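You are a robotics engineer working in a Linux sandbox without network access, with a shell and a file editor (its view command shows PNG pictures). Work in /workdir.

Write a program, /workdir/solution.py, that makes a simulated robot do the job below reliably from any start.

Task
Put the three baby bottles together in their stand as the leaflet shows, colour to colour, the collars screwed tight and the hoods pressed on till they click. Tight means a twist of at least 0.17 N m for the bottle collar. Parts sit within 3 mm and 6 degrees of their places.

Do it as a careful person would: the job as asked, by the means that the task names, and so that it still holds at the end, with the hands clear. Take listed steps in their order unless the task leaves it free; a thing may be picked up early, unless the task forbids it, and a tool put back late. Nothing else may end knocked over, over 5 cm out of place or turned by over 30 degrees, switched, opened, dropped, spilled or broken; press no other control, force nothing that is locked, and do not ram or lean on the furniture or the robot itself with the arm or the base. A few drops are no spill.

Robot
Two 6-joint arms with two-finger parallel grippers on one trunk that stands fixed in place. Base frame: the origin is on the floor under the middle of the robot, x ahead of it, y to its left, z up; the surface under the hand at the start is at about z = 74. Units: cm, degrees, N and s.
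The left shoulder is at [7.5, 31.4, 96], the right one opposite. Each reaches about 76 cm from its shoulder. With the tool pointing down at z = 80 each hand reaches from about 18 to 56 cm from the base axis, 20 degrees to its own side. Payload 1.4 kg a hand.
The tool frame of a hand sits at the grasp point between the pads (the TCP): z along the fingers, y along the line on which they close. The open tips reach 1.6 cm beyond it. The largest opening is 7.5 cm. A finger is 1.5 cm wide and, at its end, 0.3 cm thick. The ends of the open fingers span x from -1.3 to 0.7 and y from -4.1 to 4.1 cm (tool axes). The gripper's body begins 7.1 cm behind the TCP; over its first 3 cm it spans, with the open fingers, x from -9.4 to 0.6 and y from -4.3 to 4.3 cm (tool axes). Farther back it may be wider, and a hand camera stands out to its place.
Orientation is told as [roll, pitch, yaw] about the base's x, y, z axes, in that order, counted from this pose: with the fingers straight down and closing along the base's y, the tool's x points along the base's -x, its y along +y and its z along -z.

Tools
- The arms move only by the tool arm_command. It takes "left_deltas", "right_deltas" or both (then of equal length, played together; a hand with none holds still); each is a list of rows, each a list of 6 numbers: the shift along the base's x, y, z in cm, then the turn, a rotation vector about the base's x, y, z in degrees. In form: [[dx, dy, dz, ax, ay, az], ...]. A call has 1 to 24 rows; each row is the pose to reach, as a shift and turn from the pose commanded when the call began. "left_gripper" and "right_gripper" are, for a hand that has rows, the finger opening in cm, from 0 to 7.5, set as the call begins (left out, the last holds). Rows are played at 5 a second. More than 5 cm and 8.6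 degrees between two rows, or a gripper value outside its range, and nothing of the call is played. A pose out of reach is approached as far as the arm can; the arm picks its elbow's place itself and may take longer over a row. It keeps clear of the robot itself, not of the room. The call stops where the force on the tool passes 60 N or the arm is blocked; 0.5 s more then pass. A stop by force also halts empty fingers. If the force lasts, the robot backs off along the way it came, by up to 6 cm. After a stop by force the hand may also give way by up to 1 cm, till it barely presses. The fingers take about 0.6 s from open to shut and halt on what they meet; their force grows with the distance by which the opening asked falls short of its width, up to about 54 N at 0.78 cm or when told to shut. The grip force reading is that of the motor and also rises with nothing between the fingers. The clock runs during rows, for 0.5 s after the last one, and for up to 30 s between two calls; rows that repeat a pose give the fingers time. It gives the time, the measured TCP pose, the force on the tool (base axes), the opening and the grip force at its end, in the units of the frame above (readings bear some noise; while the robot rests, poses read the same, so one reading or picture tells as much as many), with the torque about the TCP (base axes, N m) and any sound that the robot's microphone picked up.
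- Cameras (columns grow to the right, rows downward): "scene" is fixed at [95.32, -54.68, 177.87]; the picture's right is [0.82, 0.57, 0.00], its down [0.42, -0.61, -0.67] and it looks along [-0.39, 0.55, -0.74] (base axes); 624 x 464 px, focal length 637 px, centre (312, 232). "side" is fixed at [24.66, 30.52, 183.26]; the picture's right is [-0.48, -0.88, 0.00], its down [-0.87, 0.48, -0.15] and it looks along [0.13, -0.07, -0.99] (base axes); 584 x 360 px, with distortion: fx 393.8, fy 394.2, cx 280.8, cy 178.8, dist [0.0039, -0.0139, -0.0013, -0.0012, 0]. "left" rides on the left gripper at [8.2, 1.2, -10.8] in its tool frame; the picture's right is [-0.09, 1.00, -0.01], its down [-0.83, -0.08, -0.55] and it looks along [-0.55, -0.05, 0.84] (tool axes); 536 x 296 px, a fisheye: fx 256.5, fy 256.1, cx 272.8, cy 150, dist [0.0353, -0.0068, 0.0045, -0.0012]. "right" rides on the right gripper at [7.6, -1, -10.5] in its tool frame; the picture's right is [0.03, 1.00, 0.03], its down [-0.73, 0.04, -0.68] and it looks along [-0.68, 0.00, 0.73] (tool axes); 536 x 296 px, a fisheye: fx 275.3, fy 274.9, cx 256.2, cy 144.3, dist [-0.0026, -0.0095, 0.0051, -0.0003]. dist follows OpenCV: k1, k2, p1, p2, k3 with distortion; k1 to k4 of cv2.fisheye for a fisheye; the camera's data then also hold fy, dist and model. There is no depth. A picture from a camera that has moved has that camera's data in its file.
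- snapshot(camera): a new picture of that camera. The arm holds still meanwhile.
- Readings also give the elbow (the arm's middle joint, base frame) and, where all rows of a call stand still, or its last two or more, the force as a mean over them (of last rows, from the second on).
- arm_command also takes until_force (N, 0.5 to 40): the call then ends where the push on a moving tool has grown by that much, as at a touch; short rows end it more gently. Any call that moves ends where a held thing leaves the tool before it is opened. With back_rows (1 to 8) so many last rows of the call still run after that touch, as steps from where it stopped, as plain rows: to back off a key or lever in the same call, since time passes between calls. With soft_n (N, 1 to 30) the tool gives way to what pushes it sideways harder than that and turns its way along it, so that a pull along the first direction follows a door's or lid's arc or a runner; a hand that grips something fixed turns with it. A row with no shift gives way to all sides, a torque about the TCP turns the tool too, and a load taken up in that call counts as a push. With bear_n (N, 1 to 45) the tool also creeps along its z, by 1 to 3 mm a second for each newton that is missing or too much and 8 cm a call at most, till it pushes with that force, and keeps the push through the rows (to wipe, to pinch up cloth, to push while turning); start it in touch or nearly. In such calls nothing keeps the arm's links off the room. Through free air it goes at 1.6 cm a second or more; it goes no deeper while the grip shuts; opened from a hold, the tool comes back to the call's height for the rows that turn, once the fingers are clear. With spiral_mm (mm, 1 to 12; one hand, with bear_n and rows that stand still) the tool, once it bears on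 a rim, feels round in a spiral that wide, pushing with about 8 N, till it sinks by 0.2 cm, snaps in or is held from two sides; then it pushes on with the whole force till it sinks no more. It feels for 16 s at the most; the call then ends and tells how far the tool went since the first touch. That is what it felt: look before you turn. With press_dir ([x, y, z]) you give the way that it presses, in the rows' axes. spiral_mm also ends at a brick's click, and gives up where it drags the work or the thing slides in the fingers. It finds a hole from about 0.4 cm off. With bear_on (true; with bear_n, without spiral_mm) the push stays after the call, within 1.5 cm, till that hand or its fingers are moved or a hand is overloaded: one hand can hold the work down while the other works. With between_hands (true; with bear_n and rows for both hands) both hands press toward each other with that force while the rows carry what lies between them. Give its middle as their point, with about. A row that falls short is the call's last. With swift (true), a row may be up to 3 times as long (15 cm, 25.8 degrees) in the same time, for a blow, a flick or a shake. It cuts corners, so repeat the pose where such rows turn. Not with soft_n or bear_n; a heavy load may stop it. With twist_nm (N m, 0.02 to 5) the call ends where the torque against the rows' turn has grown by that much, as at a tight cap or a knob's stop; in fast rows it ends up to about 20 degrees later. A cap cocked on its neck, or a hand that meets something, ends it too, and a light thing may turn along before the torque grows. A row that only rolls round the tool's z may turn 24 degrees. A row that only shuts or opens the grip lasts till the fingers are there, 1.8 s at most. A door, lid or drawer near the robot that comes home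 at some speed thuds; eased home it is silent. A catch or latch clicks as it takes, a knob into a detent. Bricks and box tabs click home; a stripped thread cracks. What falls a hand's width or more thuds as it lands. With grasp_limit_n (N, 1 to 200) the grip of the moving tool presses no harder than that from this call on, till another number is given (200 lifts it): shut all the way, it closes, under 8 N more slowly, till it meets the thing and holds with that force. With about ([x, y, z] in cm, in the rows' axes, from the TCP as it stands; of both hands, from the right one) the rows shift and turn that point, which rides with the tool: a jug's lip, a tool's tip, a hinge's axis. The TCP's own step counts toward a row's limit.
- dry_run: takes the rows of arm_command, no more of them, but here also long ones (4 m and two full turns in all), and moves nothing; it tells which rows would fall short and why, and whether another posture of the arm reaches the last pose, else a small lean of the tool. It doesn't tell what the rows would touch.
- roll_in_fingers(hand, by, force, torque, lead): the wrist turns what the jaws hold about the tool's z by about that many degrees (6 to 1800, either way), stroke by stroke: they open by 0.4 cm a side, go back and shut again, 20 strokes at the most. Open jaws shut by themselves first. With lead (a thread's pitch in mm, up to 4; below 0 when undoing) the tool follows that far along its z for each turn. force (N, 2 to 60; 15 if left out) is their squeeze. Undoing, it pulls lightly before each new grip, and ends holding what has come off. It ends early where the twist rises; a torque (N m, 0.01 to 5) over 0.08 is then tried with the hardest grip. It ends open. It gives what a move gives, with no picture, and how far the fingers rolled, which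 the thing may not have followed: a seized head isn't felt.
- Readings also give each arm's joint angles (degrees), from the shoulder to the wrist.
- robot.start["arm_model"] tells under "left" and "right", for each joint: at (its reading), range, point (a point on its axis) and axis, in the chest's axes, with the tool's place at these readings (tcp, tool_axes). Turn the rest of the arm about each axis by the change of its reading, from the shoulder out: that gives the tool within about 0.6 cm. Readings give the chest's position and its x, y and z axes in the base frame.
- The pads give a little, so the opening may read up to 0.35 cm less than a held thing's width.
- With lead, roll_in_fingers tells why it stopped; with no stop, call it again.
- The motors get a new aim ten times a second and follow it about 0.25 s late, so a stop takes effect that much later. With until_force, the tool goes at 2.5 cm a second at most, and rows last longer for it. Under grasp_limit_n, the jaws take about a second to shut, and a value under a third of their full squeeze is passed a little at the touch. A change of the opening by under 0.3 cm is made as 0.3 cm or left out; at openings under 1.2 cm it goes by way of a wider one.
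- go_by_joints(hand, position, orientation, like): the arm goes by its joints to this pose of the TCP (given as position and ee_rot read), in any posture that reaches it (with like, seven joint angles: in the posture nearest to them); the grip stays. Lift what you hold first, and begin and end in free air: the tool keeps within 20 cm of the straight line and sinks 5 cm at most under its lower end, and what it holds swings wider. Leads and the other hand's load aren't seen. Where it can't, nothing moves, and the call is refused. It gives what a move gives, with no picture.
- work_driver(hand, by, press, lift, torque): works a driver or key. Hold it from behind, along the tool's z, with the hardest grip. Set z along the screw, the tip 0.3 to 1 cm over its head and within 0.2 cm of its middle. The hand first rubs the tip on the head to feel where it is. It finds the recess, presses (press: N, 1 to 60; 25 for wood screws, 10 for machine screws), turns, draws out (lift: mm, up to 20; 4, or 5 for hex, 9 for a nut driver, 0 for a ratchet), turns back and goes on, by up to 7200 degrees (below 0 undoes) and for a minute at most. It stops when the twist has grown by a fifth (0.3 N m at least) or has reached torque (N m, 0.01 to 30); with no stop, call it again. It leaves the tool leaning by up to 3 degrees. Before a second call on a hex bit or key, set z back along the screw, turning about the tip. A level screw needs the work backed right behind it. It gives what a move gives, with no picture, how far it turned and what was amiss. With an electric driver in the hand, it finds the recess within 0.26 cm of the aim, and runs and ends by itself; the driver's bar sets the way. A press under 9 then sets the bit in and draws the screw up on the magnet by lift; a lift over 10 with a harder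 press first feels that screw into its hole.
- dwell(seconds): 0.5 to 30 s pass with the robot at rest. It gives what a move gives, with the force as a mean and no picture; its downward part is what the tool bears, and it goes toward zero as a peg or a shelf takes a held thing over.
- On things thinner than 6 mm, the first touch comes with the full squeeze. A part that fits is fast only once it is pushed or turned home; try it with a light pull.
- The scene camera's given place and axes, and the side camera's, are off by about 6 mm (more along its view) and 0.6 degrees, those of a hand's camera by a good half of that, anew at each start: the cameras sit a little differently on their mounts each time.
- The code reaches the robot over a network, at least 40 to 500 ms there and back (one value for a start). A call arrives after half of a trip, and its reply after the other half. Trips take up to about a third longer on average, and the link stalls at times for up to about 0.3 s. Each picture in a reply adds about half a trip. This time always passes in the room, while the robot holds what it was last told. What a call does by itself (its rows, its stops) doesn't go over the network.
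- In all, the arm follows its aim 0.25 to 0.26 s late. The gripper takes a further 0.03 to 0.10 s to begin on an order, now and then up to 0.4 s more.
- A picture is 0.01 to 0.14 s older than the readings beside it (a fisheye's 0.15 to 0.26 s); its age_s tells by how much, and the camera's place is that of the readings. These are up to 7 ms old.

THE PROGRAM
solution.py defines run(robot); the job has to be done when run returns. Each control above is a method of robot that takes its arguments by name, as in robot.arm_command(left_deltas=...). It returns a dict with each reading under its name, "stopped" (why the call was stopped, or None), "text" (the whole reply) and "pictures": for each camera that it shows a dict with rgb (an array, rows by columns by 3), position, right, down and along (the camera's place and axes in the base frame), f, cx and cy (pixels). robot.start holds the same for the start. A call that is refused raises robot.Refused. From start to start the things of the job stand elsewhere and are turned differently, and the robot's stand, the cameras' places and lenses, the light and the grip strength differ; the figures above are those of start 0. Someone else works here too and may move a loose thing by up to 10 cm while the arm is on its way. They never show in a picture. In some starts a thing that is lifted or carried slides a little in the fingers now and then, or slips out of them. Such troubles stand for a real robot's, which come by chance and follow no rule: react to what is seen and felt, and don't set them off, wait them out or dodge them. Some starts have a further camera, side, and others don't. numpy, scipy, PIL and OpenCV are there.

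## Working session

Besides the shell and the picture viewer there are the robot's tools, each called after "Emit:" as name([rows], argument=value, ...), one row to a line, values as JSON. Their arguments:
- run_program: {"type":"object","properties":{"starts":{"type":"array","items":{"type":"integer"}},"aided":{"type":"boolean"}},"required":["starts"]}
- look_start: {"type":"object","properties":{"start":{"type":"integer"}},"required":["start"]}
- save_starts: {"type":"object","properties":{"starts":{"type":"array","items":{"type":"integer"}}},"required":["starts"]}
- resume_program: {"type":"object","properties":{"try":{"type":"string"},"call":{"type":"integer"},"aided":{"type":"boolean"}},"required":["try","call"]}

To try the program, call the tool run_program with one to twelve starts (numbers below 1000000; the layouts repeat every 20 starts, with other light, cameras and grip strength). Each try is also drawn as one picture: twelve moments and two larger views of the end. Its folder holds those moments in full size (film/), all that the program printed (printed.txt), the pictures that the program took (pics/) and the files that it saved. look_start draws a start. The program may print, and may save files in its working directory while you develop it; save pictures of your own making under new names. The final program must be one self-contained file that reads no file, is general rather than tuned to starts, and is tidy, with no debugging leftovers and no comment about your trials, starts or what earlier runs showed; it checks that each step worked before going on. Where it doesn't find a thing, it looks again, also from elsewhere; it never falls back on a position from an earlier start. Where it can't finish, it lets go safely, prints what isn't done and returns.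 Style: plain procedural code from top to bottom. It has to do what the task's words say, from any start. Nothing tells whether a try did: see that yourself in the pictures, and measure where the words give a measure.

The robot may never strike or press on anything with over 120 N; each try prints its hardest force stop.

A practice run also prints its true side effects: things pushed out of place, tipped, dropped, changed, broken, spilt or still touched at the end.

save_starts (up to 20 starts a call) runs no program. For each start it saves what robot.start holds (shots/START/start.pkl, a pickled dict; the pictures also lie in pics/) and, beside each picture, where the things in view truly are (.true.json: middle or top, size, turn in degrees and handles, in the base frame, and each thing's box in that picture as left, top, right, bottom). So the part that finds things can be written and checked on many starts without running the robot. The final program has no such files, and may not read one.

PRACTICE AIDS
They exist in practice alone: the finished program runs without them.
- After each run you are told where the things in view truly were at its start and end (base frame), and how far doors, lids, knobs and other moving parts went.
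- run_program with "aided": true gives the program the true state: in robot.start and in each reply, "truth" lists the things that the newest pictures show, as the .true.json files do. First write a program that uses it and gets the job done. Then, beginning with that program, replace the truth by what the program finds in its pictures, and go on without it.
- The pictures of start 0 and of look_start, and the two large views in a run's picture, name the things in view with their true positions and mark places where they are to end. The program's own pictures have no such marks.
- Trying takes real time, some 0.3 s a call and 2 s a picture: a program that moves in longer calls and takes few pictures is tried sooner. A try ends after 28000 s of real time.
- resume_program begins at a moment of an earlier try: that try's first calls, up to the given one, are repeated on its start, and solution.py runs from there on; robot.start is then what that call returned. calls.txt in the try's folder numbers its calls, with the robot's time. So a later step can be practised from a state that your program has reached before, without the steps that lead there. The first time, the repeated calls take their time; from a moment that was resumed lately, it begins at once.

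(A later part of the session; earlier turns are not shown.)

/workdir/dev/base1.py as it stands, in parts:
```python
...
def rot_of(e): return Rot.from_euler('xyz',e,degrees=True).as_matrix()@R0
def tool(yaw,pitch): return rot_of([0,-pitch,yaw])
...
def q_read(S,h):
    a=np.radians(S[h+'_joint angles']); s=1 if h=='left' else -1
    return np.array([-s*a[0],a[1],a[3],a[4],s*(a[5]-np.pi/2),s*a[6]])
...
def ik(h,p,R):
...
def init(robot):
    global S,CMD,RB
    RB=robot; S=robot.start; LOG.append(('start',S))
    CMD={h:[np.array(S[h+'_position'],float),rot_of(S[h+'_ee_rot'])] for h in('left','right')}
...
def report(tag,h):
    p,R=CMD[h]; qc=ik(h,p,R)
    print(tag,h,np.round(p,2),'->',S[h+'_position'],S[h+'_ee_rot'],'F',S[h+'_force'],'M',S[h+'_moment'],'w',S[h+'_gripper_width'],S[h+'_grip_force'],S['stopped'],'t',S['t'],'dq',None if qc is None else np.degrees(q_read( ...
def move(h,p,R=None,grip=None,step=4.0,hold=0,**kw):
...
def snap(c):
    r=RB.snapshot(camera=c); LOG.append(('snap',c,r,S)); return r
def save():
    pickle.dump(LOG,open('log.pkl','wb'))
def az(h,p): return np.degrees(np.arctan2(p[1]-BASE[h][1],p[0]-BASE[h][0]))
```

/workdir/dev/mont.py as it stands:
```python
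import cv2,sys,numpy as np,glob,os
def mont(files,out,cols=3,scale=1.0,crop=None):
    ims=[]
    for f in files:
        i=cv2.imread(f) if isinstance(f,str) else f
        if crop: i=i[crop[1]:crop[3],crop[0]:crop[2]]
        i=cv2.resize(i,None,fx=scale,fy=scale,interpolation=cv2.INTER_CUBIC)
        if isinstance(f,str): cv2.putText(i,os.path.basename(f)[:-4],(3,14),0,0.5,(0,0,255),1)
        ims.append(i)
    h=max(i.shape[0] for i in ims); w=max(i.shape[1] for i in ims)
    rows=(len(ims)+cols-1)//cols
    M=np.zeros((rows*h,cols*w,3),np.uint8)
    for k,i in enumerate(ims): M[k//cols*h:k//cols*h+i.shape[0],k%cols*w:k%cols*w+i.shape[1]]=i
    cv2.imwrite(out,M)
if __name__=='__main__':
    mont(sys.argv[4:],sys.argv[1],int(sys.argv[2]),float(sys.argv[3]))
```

Emit:
run_program(starts=[0,1,5], aided=true)

```text
start 0: the program ran to its end; ended at 175 s after 171 calls; force stops 0; side effects: none; picture: runs/004_start0/film.png
truly, at the start (base frame, cm): bottle stand middle [43.0, 29.2, 75.7], turned -83.0 degrees; vented baby bottle middle [31.9, 44.2, 80.1], turned -93.0 degrees; vent tube middle [40.9, 52.7, 80.4], turned 99.0 degrees; latex teat middle [55.7, -3.7, 75.9], turned -58.0 degrees; vented baby bottle middle [29.1, 54.9, 80.1], turned -68.0 degrees; vent tube middle [41.1, 59.2, 80.4], turned 161.0 degrees; latex teat middle [33.0, -2.4, 75.9], turned -85.0 degrees; vented baby bottle middle [25.9, 64.5, 80.1], turned -68.0 degrees; vent tube middle [41.3, 65.7, 80.4], turned -18.0 degrees; latex teat middle [50.0, 6.3, 75.9], turned -71.0 degrees; bottle collar middle [41.1, 8.1, 75.0], turned -64.0 degrees; bottle hood middle [58.0, -12.2, 76.4], turned -104.0 degrees; bottle collar middle [44.9, -4.2, 75.0], turned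 -93.0 degrees; bottle hood middle [49.3, -16.9, 76.4], turned -123.0 degrees; bottle collar middle [39.3, -14.4, 75.0], turned -68.0 degrees; bottle hood middle [33.0, 5.9, 76.4], turned -90.0 degrees
truly, at the end (base frame, cm): bottle stand middle [43.0, 29.2, 75.7], turned -83.0 degrees; vented baby bottle middle [31.9, 44.2, 80.1], turned -93.0 degrees; vent tube middle [40.9, 52.7, 80.4], turned 99.0 degrees; latex teat middle [55.7, -3.7, 75.9], turned -58.0 degrees; vented baby bottle middle [29.1, 54.9, 80.1], turned -68.0 degrees; vent tube middle [41.1, 59.2, 80.4], turned 161.0 degrees; latex teat middle [33.0, -2.4, 75.9], turned -85.0 degrees; vented baby bottle middle [25.9, 64.5, 80.1], turned -68.0 degrees; vent tube middle [41.3, 65.7, 80.4], turned -18.0 degrees; latex teat middle [50.0, 6.3, 75.9], turned -71.0 degrees; bottle collar middle [41.1, 8.1, 75.0], turned -64.0 degrees; bottle hood middle [58.0, -12.2, 76.4], turned -104.0 degrees; bottle collar middle [44.9, -4.2, 75.0], turned -93.0 degrees; bottle hood middle [49.3, -16.9, 76.4], turned -123.0 degrees; bottle collar middle [39.3, -14.4, 75.0], turned -68.0 degrees; bottle hood middle [33.0, 5.9, 76.4], turned -90.0 degrees
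.3 dq [-0.02 -0.23 -0.07  0.29  0.49  0.29] []
move right [49.27 -9.33 94.72] -> [49.06, -9.27, 94.85] [0.2, -16.9, -5.1] F [8.4, 5.3, 3.1] M [-0.03, 0.13, 0.07] w 7.51 0.1 None t 158.1 dq [-0.02  0.11 -0.52  0.8   0.49  0.29] []
move right [ 40.51 -15.25  89.59] -> [40.47, -15.33, 89.36] [-0.2, -17.5, 30.6] F [3.6, 1.8, 0.2] M [-0.03, 0.02, -0.05] w 7.51 0.0 None t 160.1 dq [ 0.08  0.71 -0.54  0.67 -0.4  -0.33] []
move right [ 26.63 -20.59  86.96] -> [26.93, -20.42, 86.8] [0.7, 4.7, 32.5] F [3.2, 0.2, 0.5] M [0.13, 0.01, 0.0] w 7.51 0.1 None t 162.1 dq [-0.32  0.77 -0.58 -0.25  0.73  0.44] []
move right [ 34.15 -20.42  92.96] -> [34.09, -20.54, 92.97] [-0.2, 0.9, -24.2] F [-3.0, -0.5, -0.9] M [-0.01, -0.08, 0.04] w 7.51 0.1 None t 164.8 dq [ 0.35 -0.64  0.64 -0.63 -0.81  0.45] []
move right [31.79 -6.44 95.28] -> [31.46, -6.6, 95.0] [-0.7, -26.7, -1.3] F [1.0, 1.0, 0.0] M [-0.02, 0.07, 0.08] w 7.51 0.0 None t 167.0 dq [-0.06  0.44 -0.18  0.98  0.52 -0.11] []
move right [ 43.65 -18.58  95.29] -> [43.54, -18.69, 95.53] [0.0, -21.0, -5.7] F [-4.1, -1.5, -2.1] M [-0.05, -0.07, -0.06] w 7.51 0.1 None t 169.2 dq [ 0.12 -1.16  1.14 -0.8  -0.57 -0.29] []
move right [ 43.85 -18.58  95.29] -> [43.75, -18.64, 95.45] [0.0, -21.0, -5.7] F [-5.3, -1.1, -2.6] M [-0.01, -0.12, -0.05] w 7.51 0.0 None t 170.2 dq [ 0.11 -0.98  1.1  -0.92 -0.6  -0.38] []
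move right [ 44.05 -18.58  95.29] -> [43.94, -18.62, 95.52] [-0.1, -21.0, -5.6] F [-5.2, -0.6, -2.3] M [-0.06, -0.09, -0.05] w 7.51 0.0 None t 171.0 dq [ 0.2  -1.11  1.07 -0.86 -0.62 -0.36] []
move right [ 44.05 -18.58  95.29] -> [43.94, -18.62, 95.53] [-0.1, -21.1, -5.6] F [-4.4, -1.5, -1.1] M [-0.03, -0.02, -0.06] w 7.51 0.0 None t 171.8 dq [ 0.2  -1.11  1.07 -0.86 -0.62 -0.36] []
move right [ 43.75 -18.58  95.29] -> [43.93, -18.6, 95.54] [0.0, -21.1, -5.6] F [0.1, 1.0, -0.1] M [-0.03, -0.06, -0.05] w 7.51 0.1 None t 172.6 dq [ 0.07 -0.47  0.22 -0.66 -0.58 -0.23] []
move right [ 43.75 -18.28  95.29] -> [43.9, -18.42, 95.53] [-0.1, -21.1, -5.4] F [-0.4, -1.1, -0.5] M [-0.04, -0.06, -0.02] w 7.51 0.1 None t 173.4 dq [-0.06 -0.69  0.52 -0.7  -0.44  0.08] []
move right [ 43.75 -18.28  94.79] -> [43.85, -18.49, 95.41] [-0.1, -20.9, -5.4] F [0.8, -0.1, 0.7] M [-0.08, 0.0, -0.01] w 7.51 0.0 None t 174.2 dq [-0.16 -0.77 -0.31  0.22 -0.44  0.08] []
move right [ 43.75 -18.28  94.29] -> [43.71, -18.5, 94.95] [-0.2, -20.7, -5.4] F [0.1, 0.3, 1.5] M [-0.06, 0.03, 0.0] w 7.51 0.0 None t 175.0 dq [-0.06 -0.87 -0.32  0.62 -0.44  0.08] []

start 1: the program ran to its end; ended at 177 s after 171 calls; force stops 0; side effects: none; picture: runs/004_start1/film.png
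truly, at the start (base frame, cm): bottle stand middle [45.0, 19.5, 76.0], turned -111.0 degrees; vented baby bottle middle [35.1, 65.5, 80.4], turned -113.0 degrees; vent tube middle [46.3, 48.8, 80.8], turned 125.0 degrees; latex teat middle [29.0, 9.8, 76.2], turned -63.0 degrees; vented baby bottle middle [28.7, 44.3, 80.4], turned -109.0 degrees; vent tube middle [45.7, 61.8, 80.8], turned 73.0 degrees; latex teat middle [31.1, -8.3, 76.2], turned -75.0 degrees; vented baby bottle middle [31.0, 52.0, 80.4], turned -75.0 degrees; vent tube middle [46.0, 55.3, 80.8], turned 52.0 degrees; latex teat middle [32.4, -13.7, 76.2], turned -65.0 degrees; bottle collar middle [41.3, -9.3, 75.4], turned -134.0 degrees; bottle hood middle [50.0, 2.7, 76.8], turned -58.0 degrees; bottle collar middle [36.6, -17.4, 75.4], turned -102.0 degrees; bottle hood middle [57.2, -2.2, 76.8], turned -78.0 degrees; bottle collar middle [41.7, -0.7, 75.4], turned -76.0 degrees; bottle hood middle [50.6, -7.4, 76.8], turned -84.0 degrees
truly, at the end (base frame, cm): bottle stand middle [45.0, 19.5, 76.0], turned -111.0 degrees; vented baby bottle middle [35.1, 65.5, 80.4], turned -113.0 degrees; vent tube middle [46.3, 48.8, 80.8], turned 125.0 degrees; latex teat middle [29.0, 9.8, 76.2], turned -63.0 degrees; vented baby bottle middle [28.7, 44.3, 80.4], turned -109.0 degrees; vent tube middle [45.7, 61.8, 80.8], turned 73.0 degrees; latex teat middle [31.1, -8.3, 76.2], turned -75.0 degrees; vented baby bottle middle [31.0, 52.0, 80.4], turned -75.0 degrees; vent tube middle [46.0, 55.3, 80.8], turned 52.0 degrees; latex teat middle [32.4, -13.7, 76.2], turned -65.0 degrees; bottle collar middle [41.3, -9.3, 75.4], turned -134.0 degrees; bottle hood middle [50.0, 2.7, 76.8], turned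 -58.0 degrees; bottle collar middle [36.6, -17.4, 75.4], turned -102.0 degrees; bottle hood middle [57.2, -2.2, 76.8], turned -78.0 degrees; bottle collar middle [41.7, -0.7, 75.4], turned -76.0 degrees; bottle hood middle [50.6, -7.4, 76.8], turned -84.0 degrees
7.5 0.0 None t 159.1 dq [-0.12 -0.33 -0.47  0.49  0.29  0.39] []
move right [49.27 -9.33 94.72] -> [49.12, -9.36, 95.17] [0.1, -17.2, -5.2] F [0.3, 0.0, 1.2] M [0.01, 0.07, 0.07] w 7.5 0.1 None t 159.9 dq [-0.02 -0.09 -0.92  1.    0.29  0.29] []
move right [ 40.51 -15.25  89.59] -> [40.34, -15.2, 89.16] [-0.2, -17.3, 30.6] F [3.5, 1.8, -0.8] M [-0.02, 0.06, -0.05] w 7.5 0.0 None t 162.0 dq [ 0.28  0.91 -0.24  0.37 -0.5  -0.53] []
move right [ 26.63 -20.59  86.96] -> [26.82, -20.5, 86.85] [0.3, 4.6, 32.6] F [3.5, 0.9, -0.3] M [0.06, -0.02, 0.07] w 7.5 0.1 None t 164.0 dq [-0.22  0.27 -0.18 -0.35  0.33  0.44] []
move right [ 34.15 -20.42  92.96] -> [34.1, -20.39, 92.96] [0.3, 1.1, -24.3] F [-5.8, 0.4, -0.4] M [0.03, -0.01, 0.04] w 7.5 0.0 None t 166.8 dq [ 0.25 -0.64  0.74 -0.83 -0.21  0.45] []
move right [31.79 -6.44 95.28] -> [31.35, -6.59, 94.98] [-0.8, -26.9, -0.7] F [-0.8, -0.5, -0.3] M [-0.03, 0.07, 0.08] w 7.5 0.1 None t 169.0 dq [0.24 0.14 0.32 0.68 0.42 0.39] []
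move right [ 43.65 -18.58  95.29] -> [43.53, -18.45, 95.53] [0.2, -20.8, -5.9] F [-6.0, -0.6, -2.9] M [0.0, -0.16, -0.08] w 7.5 0.1 None t 171.2 dq [ 0.32 -0.86  0.64 -0.5  -0.37 -0.79] []
move right [ 43.85 -18.58  95.29] -> [43.66, -18.45, 95.46] [0.1, -20.7, -5.8] F [-3.8, -1.2, -2.2] M [-0.01, -0.07, -0.07] w 7.5 0.2 None t 172.1 dq [ 0.31 -0.88  0.9  -0.52 -0.4  -0.68] []
move right [ 44.05 -18.58  95.29] -> [43.91, -18.52, 95.49] [0.1, -20.8, -5.7] F [-4.9, -0.4, -2.0] M [-0.01, -0.09, -0.08] w 7.5 0.1 None t 173.0 dq [ 0.3  -0.91  0.87 -0.56 -0.42 -0.56] []
move right [ 44.05 -18.58  95.29] -> [43.91, -18.52, 95.49] [0.1, -20.8, -5.7] F [-4.2, -1.5, -1.0] M [-0.01, -0.05, -0.09] w 7.5 0.1 None t 173.9 dq [ 0.3  -0.91  0.87 -0.56 -0.42 -0.56] []
move right [ 43.75 -18.58  95.29] -> [43.89, -18.52, 95.49] [0.1, -20.8, -5.7] F [0.3, 1.0, 0.5] M [0.01, -0.04, -0.02] w 7.5 0.0 None t 174.7 dq [ 0.17 -0.27  0.12 -0.46 -0.38 -0.43] []
move right [ 43.75 -18.28  95.29] -> [43.86, -18.34, 95.48] [0.1, -20.8, -5.5] F [-3.6, -1.7, -1.4] M [-0.03, -0.06, 0.0] w 7.5 0.0 None t 175.5 dq [-0.06 -0.49  0.32 -0.5  -0.24 -0.12] []
move right [ 43.75 -18.28  94.79] -> [43.79, -18.38, 95.34] [0.0, -20.7, -5.5] F [-0.1, -0.3, -0.1] M [-0.05, 0.01, -0.02] w 7.5 0.1 None t 176.4 dq [-0.06 -0.57 -0.31  0.32 -0.24 -0.12] []
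move right [ 43.75 -18.28  94.29] -> [43.76, -18.43, 94.95] [0.0, -20.7, -5.6] F [-0.1, 0.1, 0.9] M [-0.06, 0.05, -0.01] w 7.5 0.0 None t 177.2 dq [-0.16 -0.67 -0.52  0.62 -0.24 -0.12] []

start 5: the program ran to its end; ended at 176 s after 171 calls; force stops 0; side effects: none; picture: runs/004_start5/film.png
truly, at the start (base frame, cm): bottle stand middle [42.7, 12.9, 76.6], turned -99.0 degrees; vented baby bottle middle [36.3, 44.2, 81.0], turned -125.0 degrees; vent tube middle [49.9, 53.7, 81.3], turned -114.0 degrees; latex teat middle [29.6, 0.0, 76.8], turned -93.0 degrees; vented baby bottle middle [38.8, 55.6, 81.0], turned -76.0 degrees; vent tube middle [48.7, 47.3, 81.3], turned -27.0 degrees; latex teat middle [28.6, -6.9, 76.8], turned -118.0 degrees; vented baby bottle middle [36.3, 36.7, 81.0], turned -66.0 degrees; vent tube middle [47.5, 40.9, 81.3], turned -131.0 degrees; latex teat middle [28.9, -13.2, 76.8], turned -85.0 degrees; bottle collar middle [37.2, -24.4, 75.9], turned -88.0 degrees; bottle hood middle [62.4, -16.6, 77.3], turned -111.0 degrees; bottle collar middle [32.0, 7.0, 75.9], turned -111.0 degrees; bottle hood middle [39.7, -9.0, 77.3], turned -108.0 degrees; bottle collar middle [36.6, -14.3, 75.9], turned -76.0 degrees; bottle hood middle [52.6, -10.9, 77.3], turned -103.0 degrees
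truly, at the end (base frame, cm): bottle stand middle [42.7, 12.9, 76.6], turned -99.0 degrees; vented baby bottle middle [36.3, 44.2, 81.0], turned -125.0 degrees; vent tube middle [49.9, 53.7, 81.3], turned -114.0 degrees; latex teat middle [29.6, 0.0, 76.8], turned -93.0 degrees; vented baby bottle middle [38.8, 55.6, 81.0], turned -76.0 degrees; vent tube middle [48.7, 47.3, 81.3], turned -27.0 degrees; latex teat middle [28.6, -6.9, 76.8], turned -118.0 degrees; vented baby bottle middle [36.3, 36.7, 81.0], turned -66.0 degrees; vent tube middle [47.5, 40.9, 81.3], turned -131.0 degrees; latex teat middle [28.9, -13.2, 76.8], turned -85.0 degrees; bottle collar middle [37.2, -24.4, 75.9], turned -88.0 degrees; bottle hood middle [62.4, -16.6, 77.3], turned -111.0 degrees; bottle collar middle [32.0, 7.0, 75.9], turned -111.0 degrees; bottle hood middle [39.7, -9.0, 77.3], turned -108.0 degrees; bottle collar middle [36.6, -14.3, 75.9], turned -76.0 degrees; bottle hood middle [52.6, -10.9, 77.3], turned -103.0 degrees
0.1 None t 158.0 dq [-0.02  0.27 -1.27  0.99  0.49  0.49] []
move right [49.27 -9.33 94.72] -> [49.14, -9.32, 94.68] [0.0, -16.7, -4.9] F [5.3, 2.5, 1.8] M [0.01, 0.05, 0.03] w 7.5 0.1 None t 158.8 dq [-0.02  0.51 -0.82  0.9   0.49  0.39] []
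move right [ 40.51 -15.25  89.59] -> [40.38, -15.14, 89.16] [-0.2, -17.6, 30.5] F [3.9, 1.8, 0.5] M [-0.04, 0.02, -0.08] w 7.5 0.0 None t 160.8 dq [ 0.38  0.81 -0.14  0.07 -0.5  -0.73] []
move right [ 26.63 -20.59  86.96] -> [26.87, -20.49, 86.89] [0.5, 5.1, 32.5] F [3.5, 0.2, 0.7] M [0.06, -0.01, 0.04] w 7.5 0.0 None t 162.8 dq [-0.32  0.77 -0.78  0.15  0.43  0.44] []
move right [ 34.15 -20.42  92.96] -> [34.11, -20.4, 93.04] [0.1, 1.1, -24.3] F [-2.4, -0.1, -1.2] M [0.02, -0.03, 0.04] w 7.5 0.1 None t 165.6 dq [ 0.35 -0.64  0.34 -0.43 -0.41  0.35] []
move right [31.79 -6.44 95.28] -> [31.62, -6.67, 95.0] [-0.7, -27.1, -1.2] F [1.0, -0.1, -0.2] M [-0.02, 0.11, 0.07] w 7.5 0.0 None t 167.7 dq [-0.26  0.34  0.02  0.58  0.42  0.39] []
move right [ 43.65 -18.58  95.29] -> [43.47, -18.69, 95.39] [-0.1, -20.8, -5.9] F [-6.3, -1.2, -1.4] M [-0.01, -0.03, -0.07] w 7.5 0.0 None t 169.9 dq [ 0.12 -1.06  1.24 -0.8  -0.57 -0.59] []
move right [ 43.85 -18.58  95.29] -> [43.72, -18.62, 95.41] [0.0, -20.9, -6.0] F [-4.8, -0.8, -1.4] M [-0.04, -0.05, -0.03] w 7.5 0.1 None t 170.9 dq [ 0.21 -0.98  1.2  -0.82 -0.6  -0.68] []
move right [ 44.05 -18.58  95.29] -> [43.86, -18.6, 95.46] [0.0, -21.0, -5.8] F [-7.2, -1.4, -2.3] M [-0.04, -0.05, -0.05] w 7.5 0.1 None t 171.7 dq [ 0.3  -1.21  1.27 -0.86 -0.62 -0.66] []
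move right [ 44.05 -18.58  95.29] -> [43.86, -18.6, 95.42] [-0.1, -20.9, -5.8] F [-4.3, -2.1, -2.4] M [-0.01, -0.08, -0.07] w 7.5 0.1 None t 172.5 dq [ 0.3  -1.11  1.27 -0.86 -0.62 -0.66] []
move right [ 43.75 -18.58  95.29] -> [43.84, -18.59, 95.43] [-0.1, -21.0, -5.8] F [0.3, 0.1, 1.0] M [0.01, -0.07, -0.03] w 7.5 0.1 None t 173.3 dq [ 0.17 -0.57  0.52 -0.66 -0.58 -0.53] []
move right [ 43.75 -18.28  95.29] -> [43.77, -18.43, 95.42] [-0.1, -20.9, -5.6] F [-1.7, -0.4, -0.6] M [0.01, -0.05, 0.04] w 7.5 0.1 None t 174.1 dq [ 0.04 -0.69  0.82 -0.8  -0.54 -0.12] []
move right [ 43.75 -18.28  94.79] -> [43.86, -18.39, 95.43] [0.0, -21.1, -5.6] F [0.3, -0.1, 2.8] M [-0.04, 0.06, 0.0] w 7.5 0.1 None t 174.9 dq [-0.06 -0.77 -0.21  0.12 -0.44 -0.12] []
move right [ 43.75 -18.28  94.29] -> [43.77, -18.46, 94.9] [-0.1, -20.9, -5.6] F [0.8, 0.9, 2.2] M [-0.05, 0.07, -0.04] w 7.5 0.0 None t 175.8 dq [-0.06 -0.87 -0.02  0.22 -0.44 -0.12] []
```

```bash
cd /workdir; cat > tmp/fr.py <<'E'
import sys; sys.path.insert(0,'dev')
from base1 import *
for s in (0,1,5):
  L=pickle.load(open(f'runs/004_start{s}/log.pkl','rb'))
  for h in('left','right'):
    prev=None;D=[]
    for l in L:
        if l[0]=='move' and l[1]==h:
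            p,R,S=l[2:5]; qc=ik(h,p,R); q=q_read(S,h)
            if prev is not None:
                qb=ik(h,p+(prev[0]-p)*0.15,Rot.from_rotvec(0.15*Rot.from_matrix(prev[1]@R.T).as_rotvec()).as_matrix()@R)
                D.append((np.degrees(qc-qb),np.degrees(q-qc)))
            prev=(p,R)
    D=np.array(D)
    out=[]
    for j in range(6):
        a=D[D[:,0,j]>0.8,1,j];b=D[D[:,0,j]<-0.8,1,j]
        out.append('%5.2f(%.2f) %5.2f(%.2f)'%(a.mean(),a.std(),b.mean(),b.std()))
    print(s,h[0],' | '.join(out))
E
python3 tmp/fr.py; python3 - <<'E'
import pickle
L=pickle.load(open('/workdir/runs/004_start0/log.pkl','rb'))
for l in L[:4]:
    if l[0]=='snap': print(l[2]['taken'] if not isinstance(l[2]['taken'],dict) else l[2]['taken'].keys(), l[2]['truth'][:2], l[2]['pictures']['left'].keys())
    if l[0]=='move': print(len(l[4]['truth']), l[4]['truth'][:2])
E
```

```text
0 l -0.21(0.19)  0.22(0.11) | -0.69(0.24)  0.45(0.12) | -0.54(0.11)  0.71(0.29) | -0.50(0.26)  0.60(0.12) | -0.59(0.14)  0.48(0.19) | -0.42(0.16)  0.33(0.17)
0 r -0.17(0.12)  0.26(0.15) | -0.85(0.21)  0.61(0.17) | -0.45(0.17)  0.65(0.21) | -0.61(0.23)  0.71(0.22) | -0.63(0.21)  0.51(0.08) | -0.33(0.15)  0.36(0.11)
1 l -0.23(0.21)  0.29(0.26) | -0.74(0.28)  0.44(0.29) | -0.55(0.34)  0.88(0.32) | -0.56(0.33)  0.32(0.26) | -0.53(0.15)  0.39(0.10) | -0.50(0.19)  0.37(0.24)
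1 r -0.16(0.21)  0.23(0.09) | -0.78(0.21)  0.66(0.34) | -0.36(0.34)  0.48(0.47) | -0.53(0.34)  0.58(0.27) | -0.50(0.11)  0.53(0.12) | -0.56(0.18)  0.62(0.18)
5 l -0.07(0.14)  0.22(0.10) | -0.76(0.26)  0.37(0.19) | -0.34(0.17)  0.98(0.24) | -0.77(0.18)  0.60(0.29) | -0.54(0.18)  0.55(0.17) | -0.37(0.15)  0.22(0.16)
5 r -0.19(0.09)  0.25(0.10) | -0.83(0.17)  0.68(0.16) | -0.53(0.27)  0.57(0.36) | -0.37(0.29)  0.55(0.28) | -0.51(0.13)  0.33(0.07) | -0.51(0.13)  0.43(0.08)
16 [{'name': 'bottle stand', 'centre': [43.0, 29.2, 75.7], 'size': [27.0, 9.0, 3.4], 'yaw': -83.0, 'tilt': 0, 'foot_top_z': [74.0, 77.4]}, {'name': 'vented baby bottle', 'centre': [31.9, 44.2, 80.1], 'size': [5.1, 5.1, 12.2], 'yaw': -93.0, 'tilt': 0, 'foot_top_z': [74.0, 86.2]}]
 [{'name': 'bottle stand', 'centre': [43.0, 29.2, 75.7], 'size': [27.0, 9.0, 3.4], 'yaw': -83.0, 'tilt': 0, 'foot_top_z': [74.0, 77.4]}, {'name': 'vented baby bottle', 'centre': [31.9, 44.2, 80.1], 'size': [5.1, 5.1, 12.2], 'yaw': -93.0, 'tilt': 0, 'foot_top_z': [74.0, 86.2]}] dict_keys(['position', 'right', 'down', 'along', 'f', 'cx', 'cy', 'fy', 'dist', 'model', 'age_s', 'rgb'])
16 [{'name': 'bottle stand', 'centre': [43.0, 29.2, 75.7], 'size': [27.0, 9.0, 3.4], 'yaw': -83.0, 'tilt': 0, 'foot_top_z': [74.0, 77.4]}, {'name': 'vented baby bottle', 'centre': [31.9, 44.2, 80.1], 'size': [5.1, 5.1, 12.2], 'yaw': -93.0, 'tilt': 0, 'foot_top_z': [74.0, 86.2]}]
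```

```bash
cd /workdir; python3 dev/mont.py tmp/m.png 4 0.9 $(for i in 1 2 3 4 5 6 7 9 10 11 12 13 14 15 16 17 18 19; do echo shots/$i/pics/000_left.png; done); python3 - <<'E'
import pickle,numpy as np,sys
sys.path.insert(0,'/workdir/dev')
from base1 import *
for s in range(20):
    if s==8: continue
    d=pickle.load(open(f'/workdir/shots/{s}/start.pkl','rb'))
    o=''
    for h in ('left','right'):
        c=d['pictures'][h]; R=rot_of(d[h+'_ee_rot'])
        o+=f"{R.T@(c['position']-d[h+'_position'])} {R.T@c['along']} f{c['f']:.0f} {c['rgb'].shape[:2]} | "
    print(s,o)
E
```

```text
0 [  8.29   1.3  -10.78] [-0.55 -0.05  0.84] f256 (296, 536) | [  7.66  -1.   -10.5 ] [-0.68  0.    0.74] f275 (296, 536) | 
1 [  8.95   0.72 -10.96] [-0.65 -0.02  0.76] f256 (296, 536) | [  8.23  -1.38 -10.8 ] [-0.53  0.1   0.84] f292 (296, 536) | 
2 [  8.56   1.36 -10.57] [-0.65 -0.12  0.75] f284 (296, 536) | [  8.1   -0.22 -10.51] [-0.63  0.05  0.78] f263 (296, 536) | 
3 [  8.01   1.07 -10.67] [-0.58 -0.13  0.81] f290 (296, 536) | [  8.76  -0.27 -10.77] [-0.63  0.1   0.77] f262 (296, 536) | 
4 [  8.64   0.28 -10.66] [-0.57 -0.03  0.82] f272 (296, 536) | [  8.28  -0.27 -10.55] [-0.57  0.07  0.82] f275 (296, 536) | 
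5 [  8.22   0.84 -10.93] [-0.61 -0.12  0.79] f278 (296, 536) | [  8.65  -0.9  -10.74] [-0.64  0.04  0.76] f258 (296, 536) | 
6 [  8.59   0.81 -10.96] [-0.64 -0.    0.77] f273 (296, 536) | [  8.82  -0.29 -10.86] [-0.66  0.12  0.74] f258 (296, 536) | 
7 [  8.52   1.28 -10.73] [-0.66 -0.04  0.75] f269 (296, 536) | [  8.62  -0.44 -11.05] [-0.67  0.03  0.74] f261 (296, 536) | 
9 [  8.11   0.61 -10.45] [-0.64 -0.01  0.77] f261 (296, 536) | [  8.07  -0.72 -10.68] [-0.67  0.04  0.74] f278 (296, 536) | 
10 [  7.73   1.2  -10.62] [-0.64 -0.1   0.76] f293 (296, 536) | [  8.14  -0.88 -10.97] [-0.59  0.11  0.8 ] f266 (296, 536) | 
11 [  8.19   1.35 -11.05] [-0.64 -0.12  0.76] f283 (296, 536) | [  8.12  -0.48 -10.46] [-0.66  0.11  0.74] f259 (296, 536) | 
12 [  8.52   0.27 -10.67] [-0.62 -0.1   0.78] f277 (296, 536) | [  8.23  -0.28 -11.04] [-0.55  0.04  0.83] f278 (296, 536) | 
13 [  8.52   1.32 -10.73] [-0.56 -0.12  0.82] f263 (296, 536) | [  8.24  -0.63 -10.91] [-0.64  0.04  0.77] f271 (296, 536) | 
14 [  8.16   0.22 -10.63] [-0.57  0.01  0.82] f264 (296, 536) | [  8.65  -0.66 -10.97] [-0.64  0.06  0.77] f264 (296, 536) | 
15 [  8.76   0.82 -10.71] [-0.55 -0.11  0.83] f273 (296, 536) | [  7.7   -0.84 -10.55] [-0.62  0.11  0.78] f274 (296, 536) | 
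16 [  8.89   0.55 -10.96] [-0.61 -0.07  0.79] f253 (296, 536) | [  8.28  -1.   -10.62] [-0.56  0.02  0.83] f259 (296, 536) | 
17 [  8.35   1.18 -10.63] [-0.55 -0.09  0.83] f268 (296, 536) | [  8.79  -1.   -10.82] [-0.67  0.11  0.74] f285 (296, 536) | 
18 [  8.4    1.36 -10.92] [-0.64 -0.12  0.76] f279 (296, 536) | [  8.03  -0.64 -10.77] [-0.67  0.02  0.74] f253 (296, 536) | 
19 [  8.42   1.44 -10.43] [-0.59 -0.1   0.8 ] f277 (296, 536) | [  7.86  -0.72 -10.56] [-0.65  0.03  0.76] f256 (296, 536) | 
```

View /workdir/tmp/m.png

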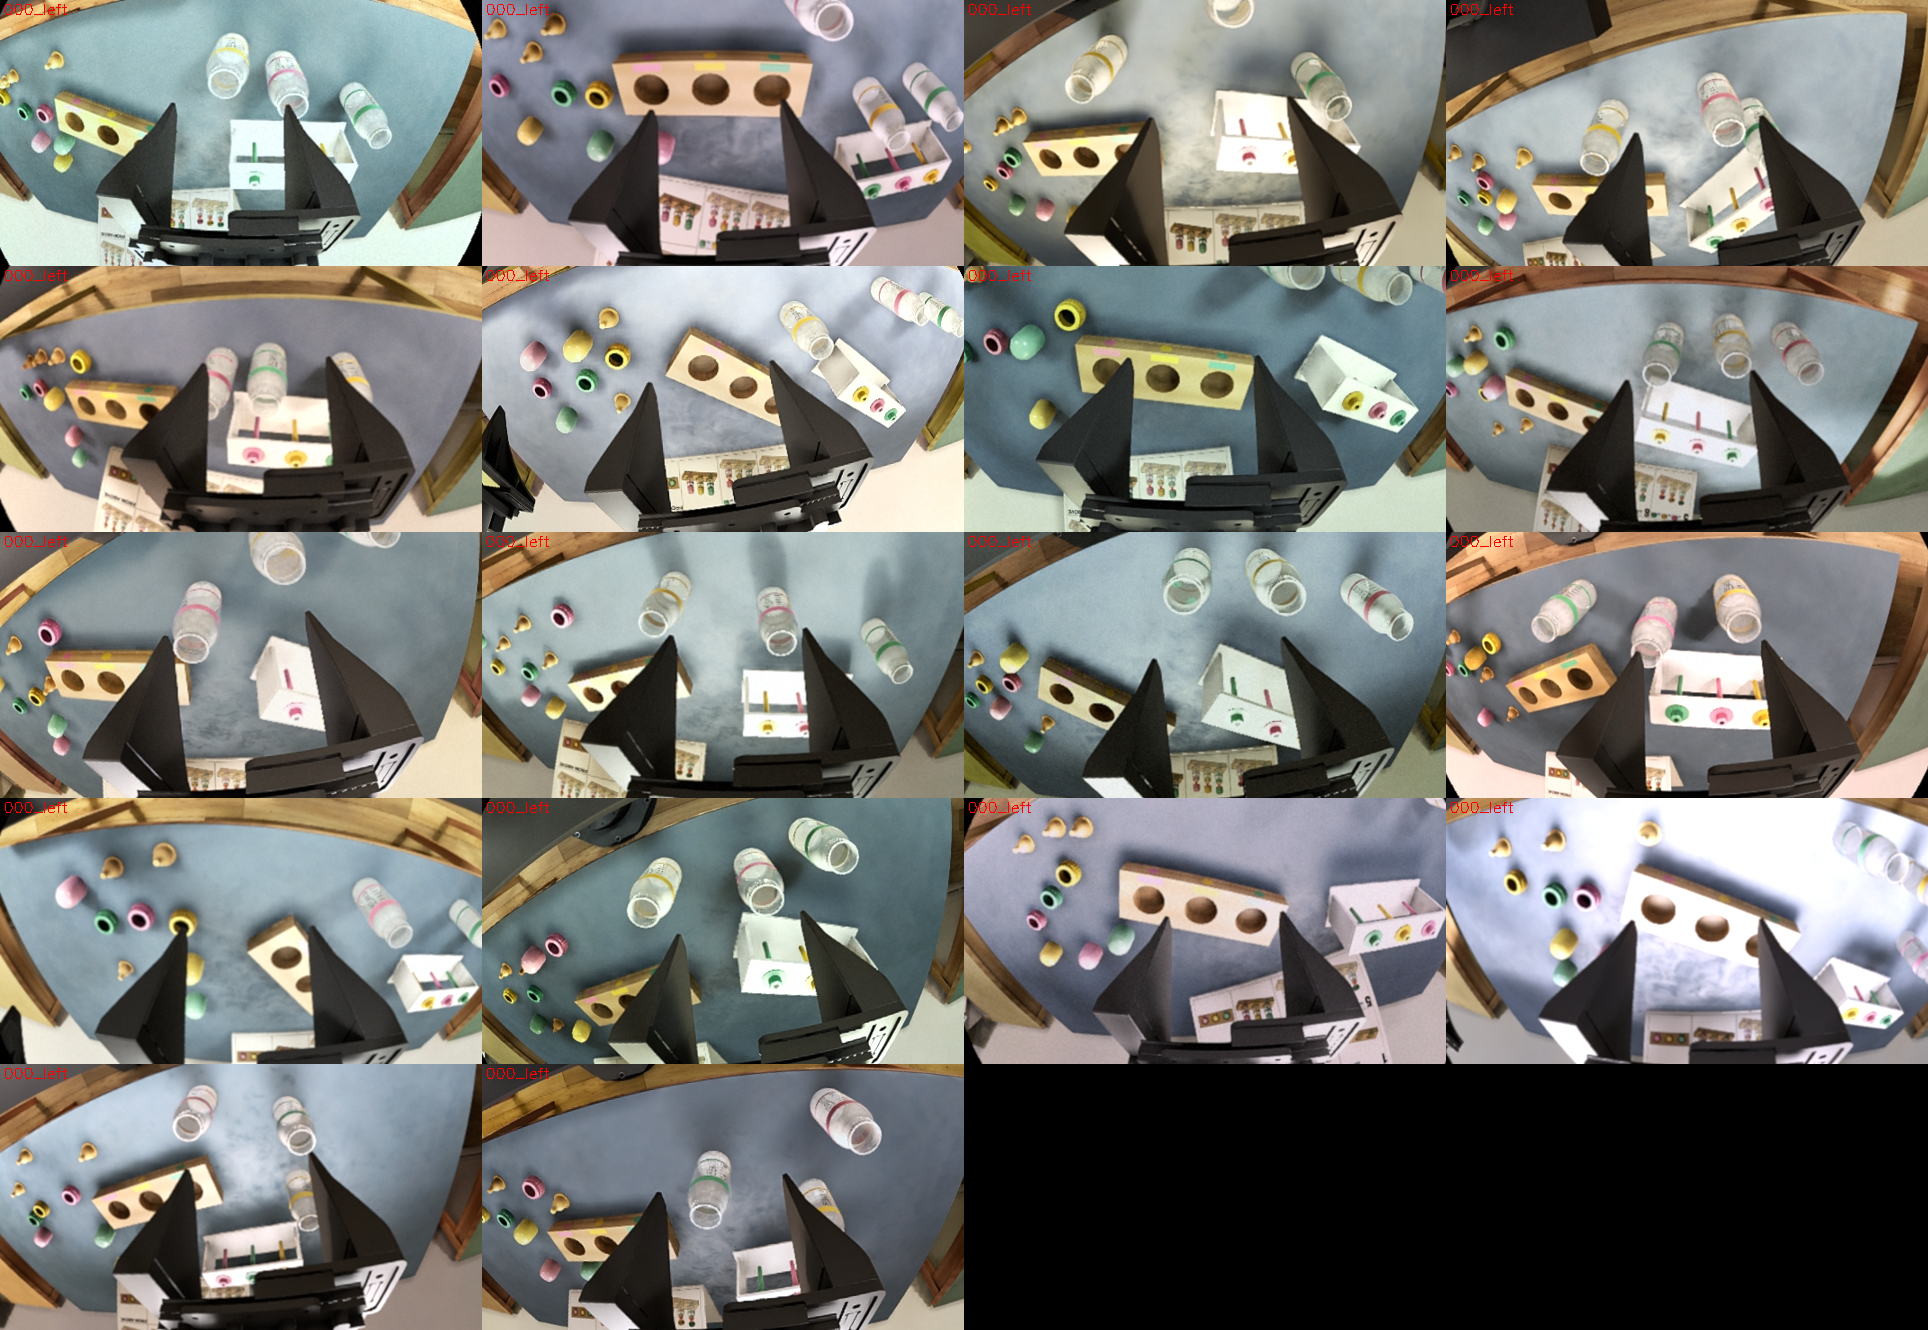

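```bash
cd /workdir; sed -i 's/^    print(tag,h,np.round/    log(tag,h,np.round/; s/print(.UNREACH/log("UNREACH/; s/log("UNREACHABLE.,/log("UNREACHABLE",/' dev/base1.py; cat >> dev/base1.py <<'E'
def log(*a):
    with open('log.txt','a') as f: print(*a,file=f)
E
cat dev/base1.py > solution.py; cat >> solution.py <<'E'
def run(robot):
    init(robot)
    h='left'
    def view(p,pitch,back,up,yaw=None):
        p=np.array(p,float); a=az(h,p) if yaw is None else yaw
        u=np.array([np.cos(np.radians(a)),np.sin(np.radians(a)),0])
        move(h,p-u*back+[0,0,up],tool(a,pitch),hold=2); snap(h)
    move('right',[25,-40,96],tool(-20,0))
    for t in ([55.9,-4.9,76.4],):
        pass
    view([43.3,46.1,85],20,0,8); view([43.3,46.1,85],40,0,6);  view([43.3,46.1,85],0,0,3)
    view([27.5,35.2,86],10,0,10); view([27.5,35.2,86],0,0,3); view([27.5,35.2,86],20,-1,3); view([27.5,35.2,86],0,0,10)
    view([47.8,18.1,77],0,0,15); view([47.8,18.1,77],10,0,4); view([47.8,18.1,77],40,0,5);view([47.8,18.1,77],20,0,14)
    view([31.5,8.7,75],0,0,14); view([31.5,8.7,75],0,0,5); view([31.5,8.7,75],25,-2,6)
    view([31.5,8.7,75],0,0,14)
    move(h,[30,40,98],tool(20,0))
    h='right'
    view([53.4,-13.7,76],20,0,16);view([53.4,-13.7,76],20,0,5); view([53.4,-13.7,76],45,0,6);  view([53.4,-13.7,76],20,0,16)
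    view([51.1,-20.8,76],45,0,6);view([51.1,-20.8,76],20,0,6);view([41.2,-10.8,76],20,0,14);view([41.2,-10.8,76],45,0,6);view([41.2,-10.8,76],20,0,3)
    view([41.2,-10.8,76],20,0,14)
    save()
E
```

```text
(no output)
```

Emit:
run_program(starts=[15], aided=true)

```text
start 15: the program ran to its end; ended at 51 s after 52 calls; force stops 0; side effects: none; picture: runs/005_start15/film.png
truly, at the start (base frame, cm): bottle stand middle [47.8, 18.1, 75.6], turned -86.0 degrees; vented baby bottle middle [28.0, 56.2, 80.0], turned -110.0 degrees; vent tube middle [43.3, 46.1, 80.4], turned 122.0 degrees; latex teat middle [33.2, -5.3, 75.8], turned -99.0 degrees; vented baby bottle middle [27.5, 35.2, 80.0], turned -106.0 degrees; vent tube middle [46.2, 51.9, 80.4], turned -175.0 degrees; latex teat middle [53.4, -13.7, 75.8], turned -67.0 degrees; vented baby bottle middle [30.3, 47.5, 80.0], turned -29.0 degrees; vent tube middle [49.1, 57.7, 80.4], turned 127.0 degrees; latex teat middle [32.2, -15.4, 75.8], turned -132.0 degrees; bottle collar middle [41.2, -10.8, 75.0], turned -65.0 degrees; bottle hood middle [51.1, -20.8, 76.4], turned -87.0 degrees; bottle collar middle [39.8, -24.0, 75.0], turned -71.0 degrees; bottle hood middle [55.9, -4.9, 76.4], turned -70.0 degrees; bottle collar middle [31.5, 8.7, 75.0], turned -119.0 degrees; bottle hood middle [32.1, 0.2, 76.4], turned -88.0 degrees
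truly, at the end (base frame, cm): bottle stand middle [47.8, 18.1, 75.6], turned -86.0 degrees; vented baby bottle middle [28.0, 56.2, 80.0], turned -110.0 degrees; vent tube middle [43.3, 46.1, 80.4], turned 122.0 degrees; latex teat middle [33.2, -5.3, 75.8], turned -99.0 degrees; vented baby bottle middle [27.5, 35.2, 80.0], turned -106.0 degrees; vent tube middle [46.2, 51.9, 80.4], turned -175.0 degrees; latex teat middle [53.4, -13.7, 75.8], turned -67.0 degrees; vented baby bottle middle [30.3, 47.5, 80.0], turned -29.0 degrees; vent tube middle [49.1, 57.7, 80.4], turned 127.0 degrees; latex teat middle [32.2, -15.4, 75.8], turned -132.0 degrees; bottle collar middle [41.2, -10.8, 75.0], turned -65.0 degrees; bottle hood middle [51.1, -20.8, 76.4], turned -87.0 degrees; bottle collar middle [39.8, -24.0, 75.0], turned -71.0 degrees; bottle hood middle [55.9, -4.9, 76.4], turned -70.0 degrees; bottle collar middle [31.5, 8.7, 75.0], turned -119.0 degrees; bottle hood middle [32.1, 0.2, 76.4], turned -88.0 degrees
```

```bash
cd /workdir; grep UNREACH runs/005_start15/log.txt; python3 - <<'E'
import sys,glob; sys.path.insert(0,'dev')
from mont import mont
f=sorted(glob.glob('runs/005_start15/pics/*_left.png'))[1:]; g=sorted(glob.glob('runs/005_start15/pics/*_right.png'))[1:]
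mont([f[i] for i in (1,2,4,5,8,9,12,13)]+[g[i] for i in (2,4,7,8)],'tmp/m.png',4,2.4,(170,0,370,190))
E
```

```text
(no output)
```

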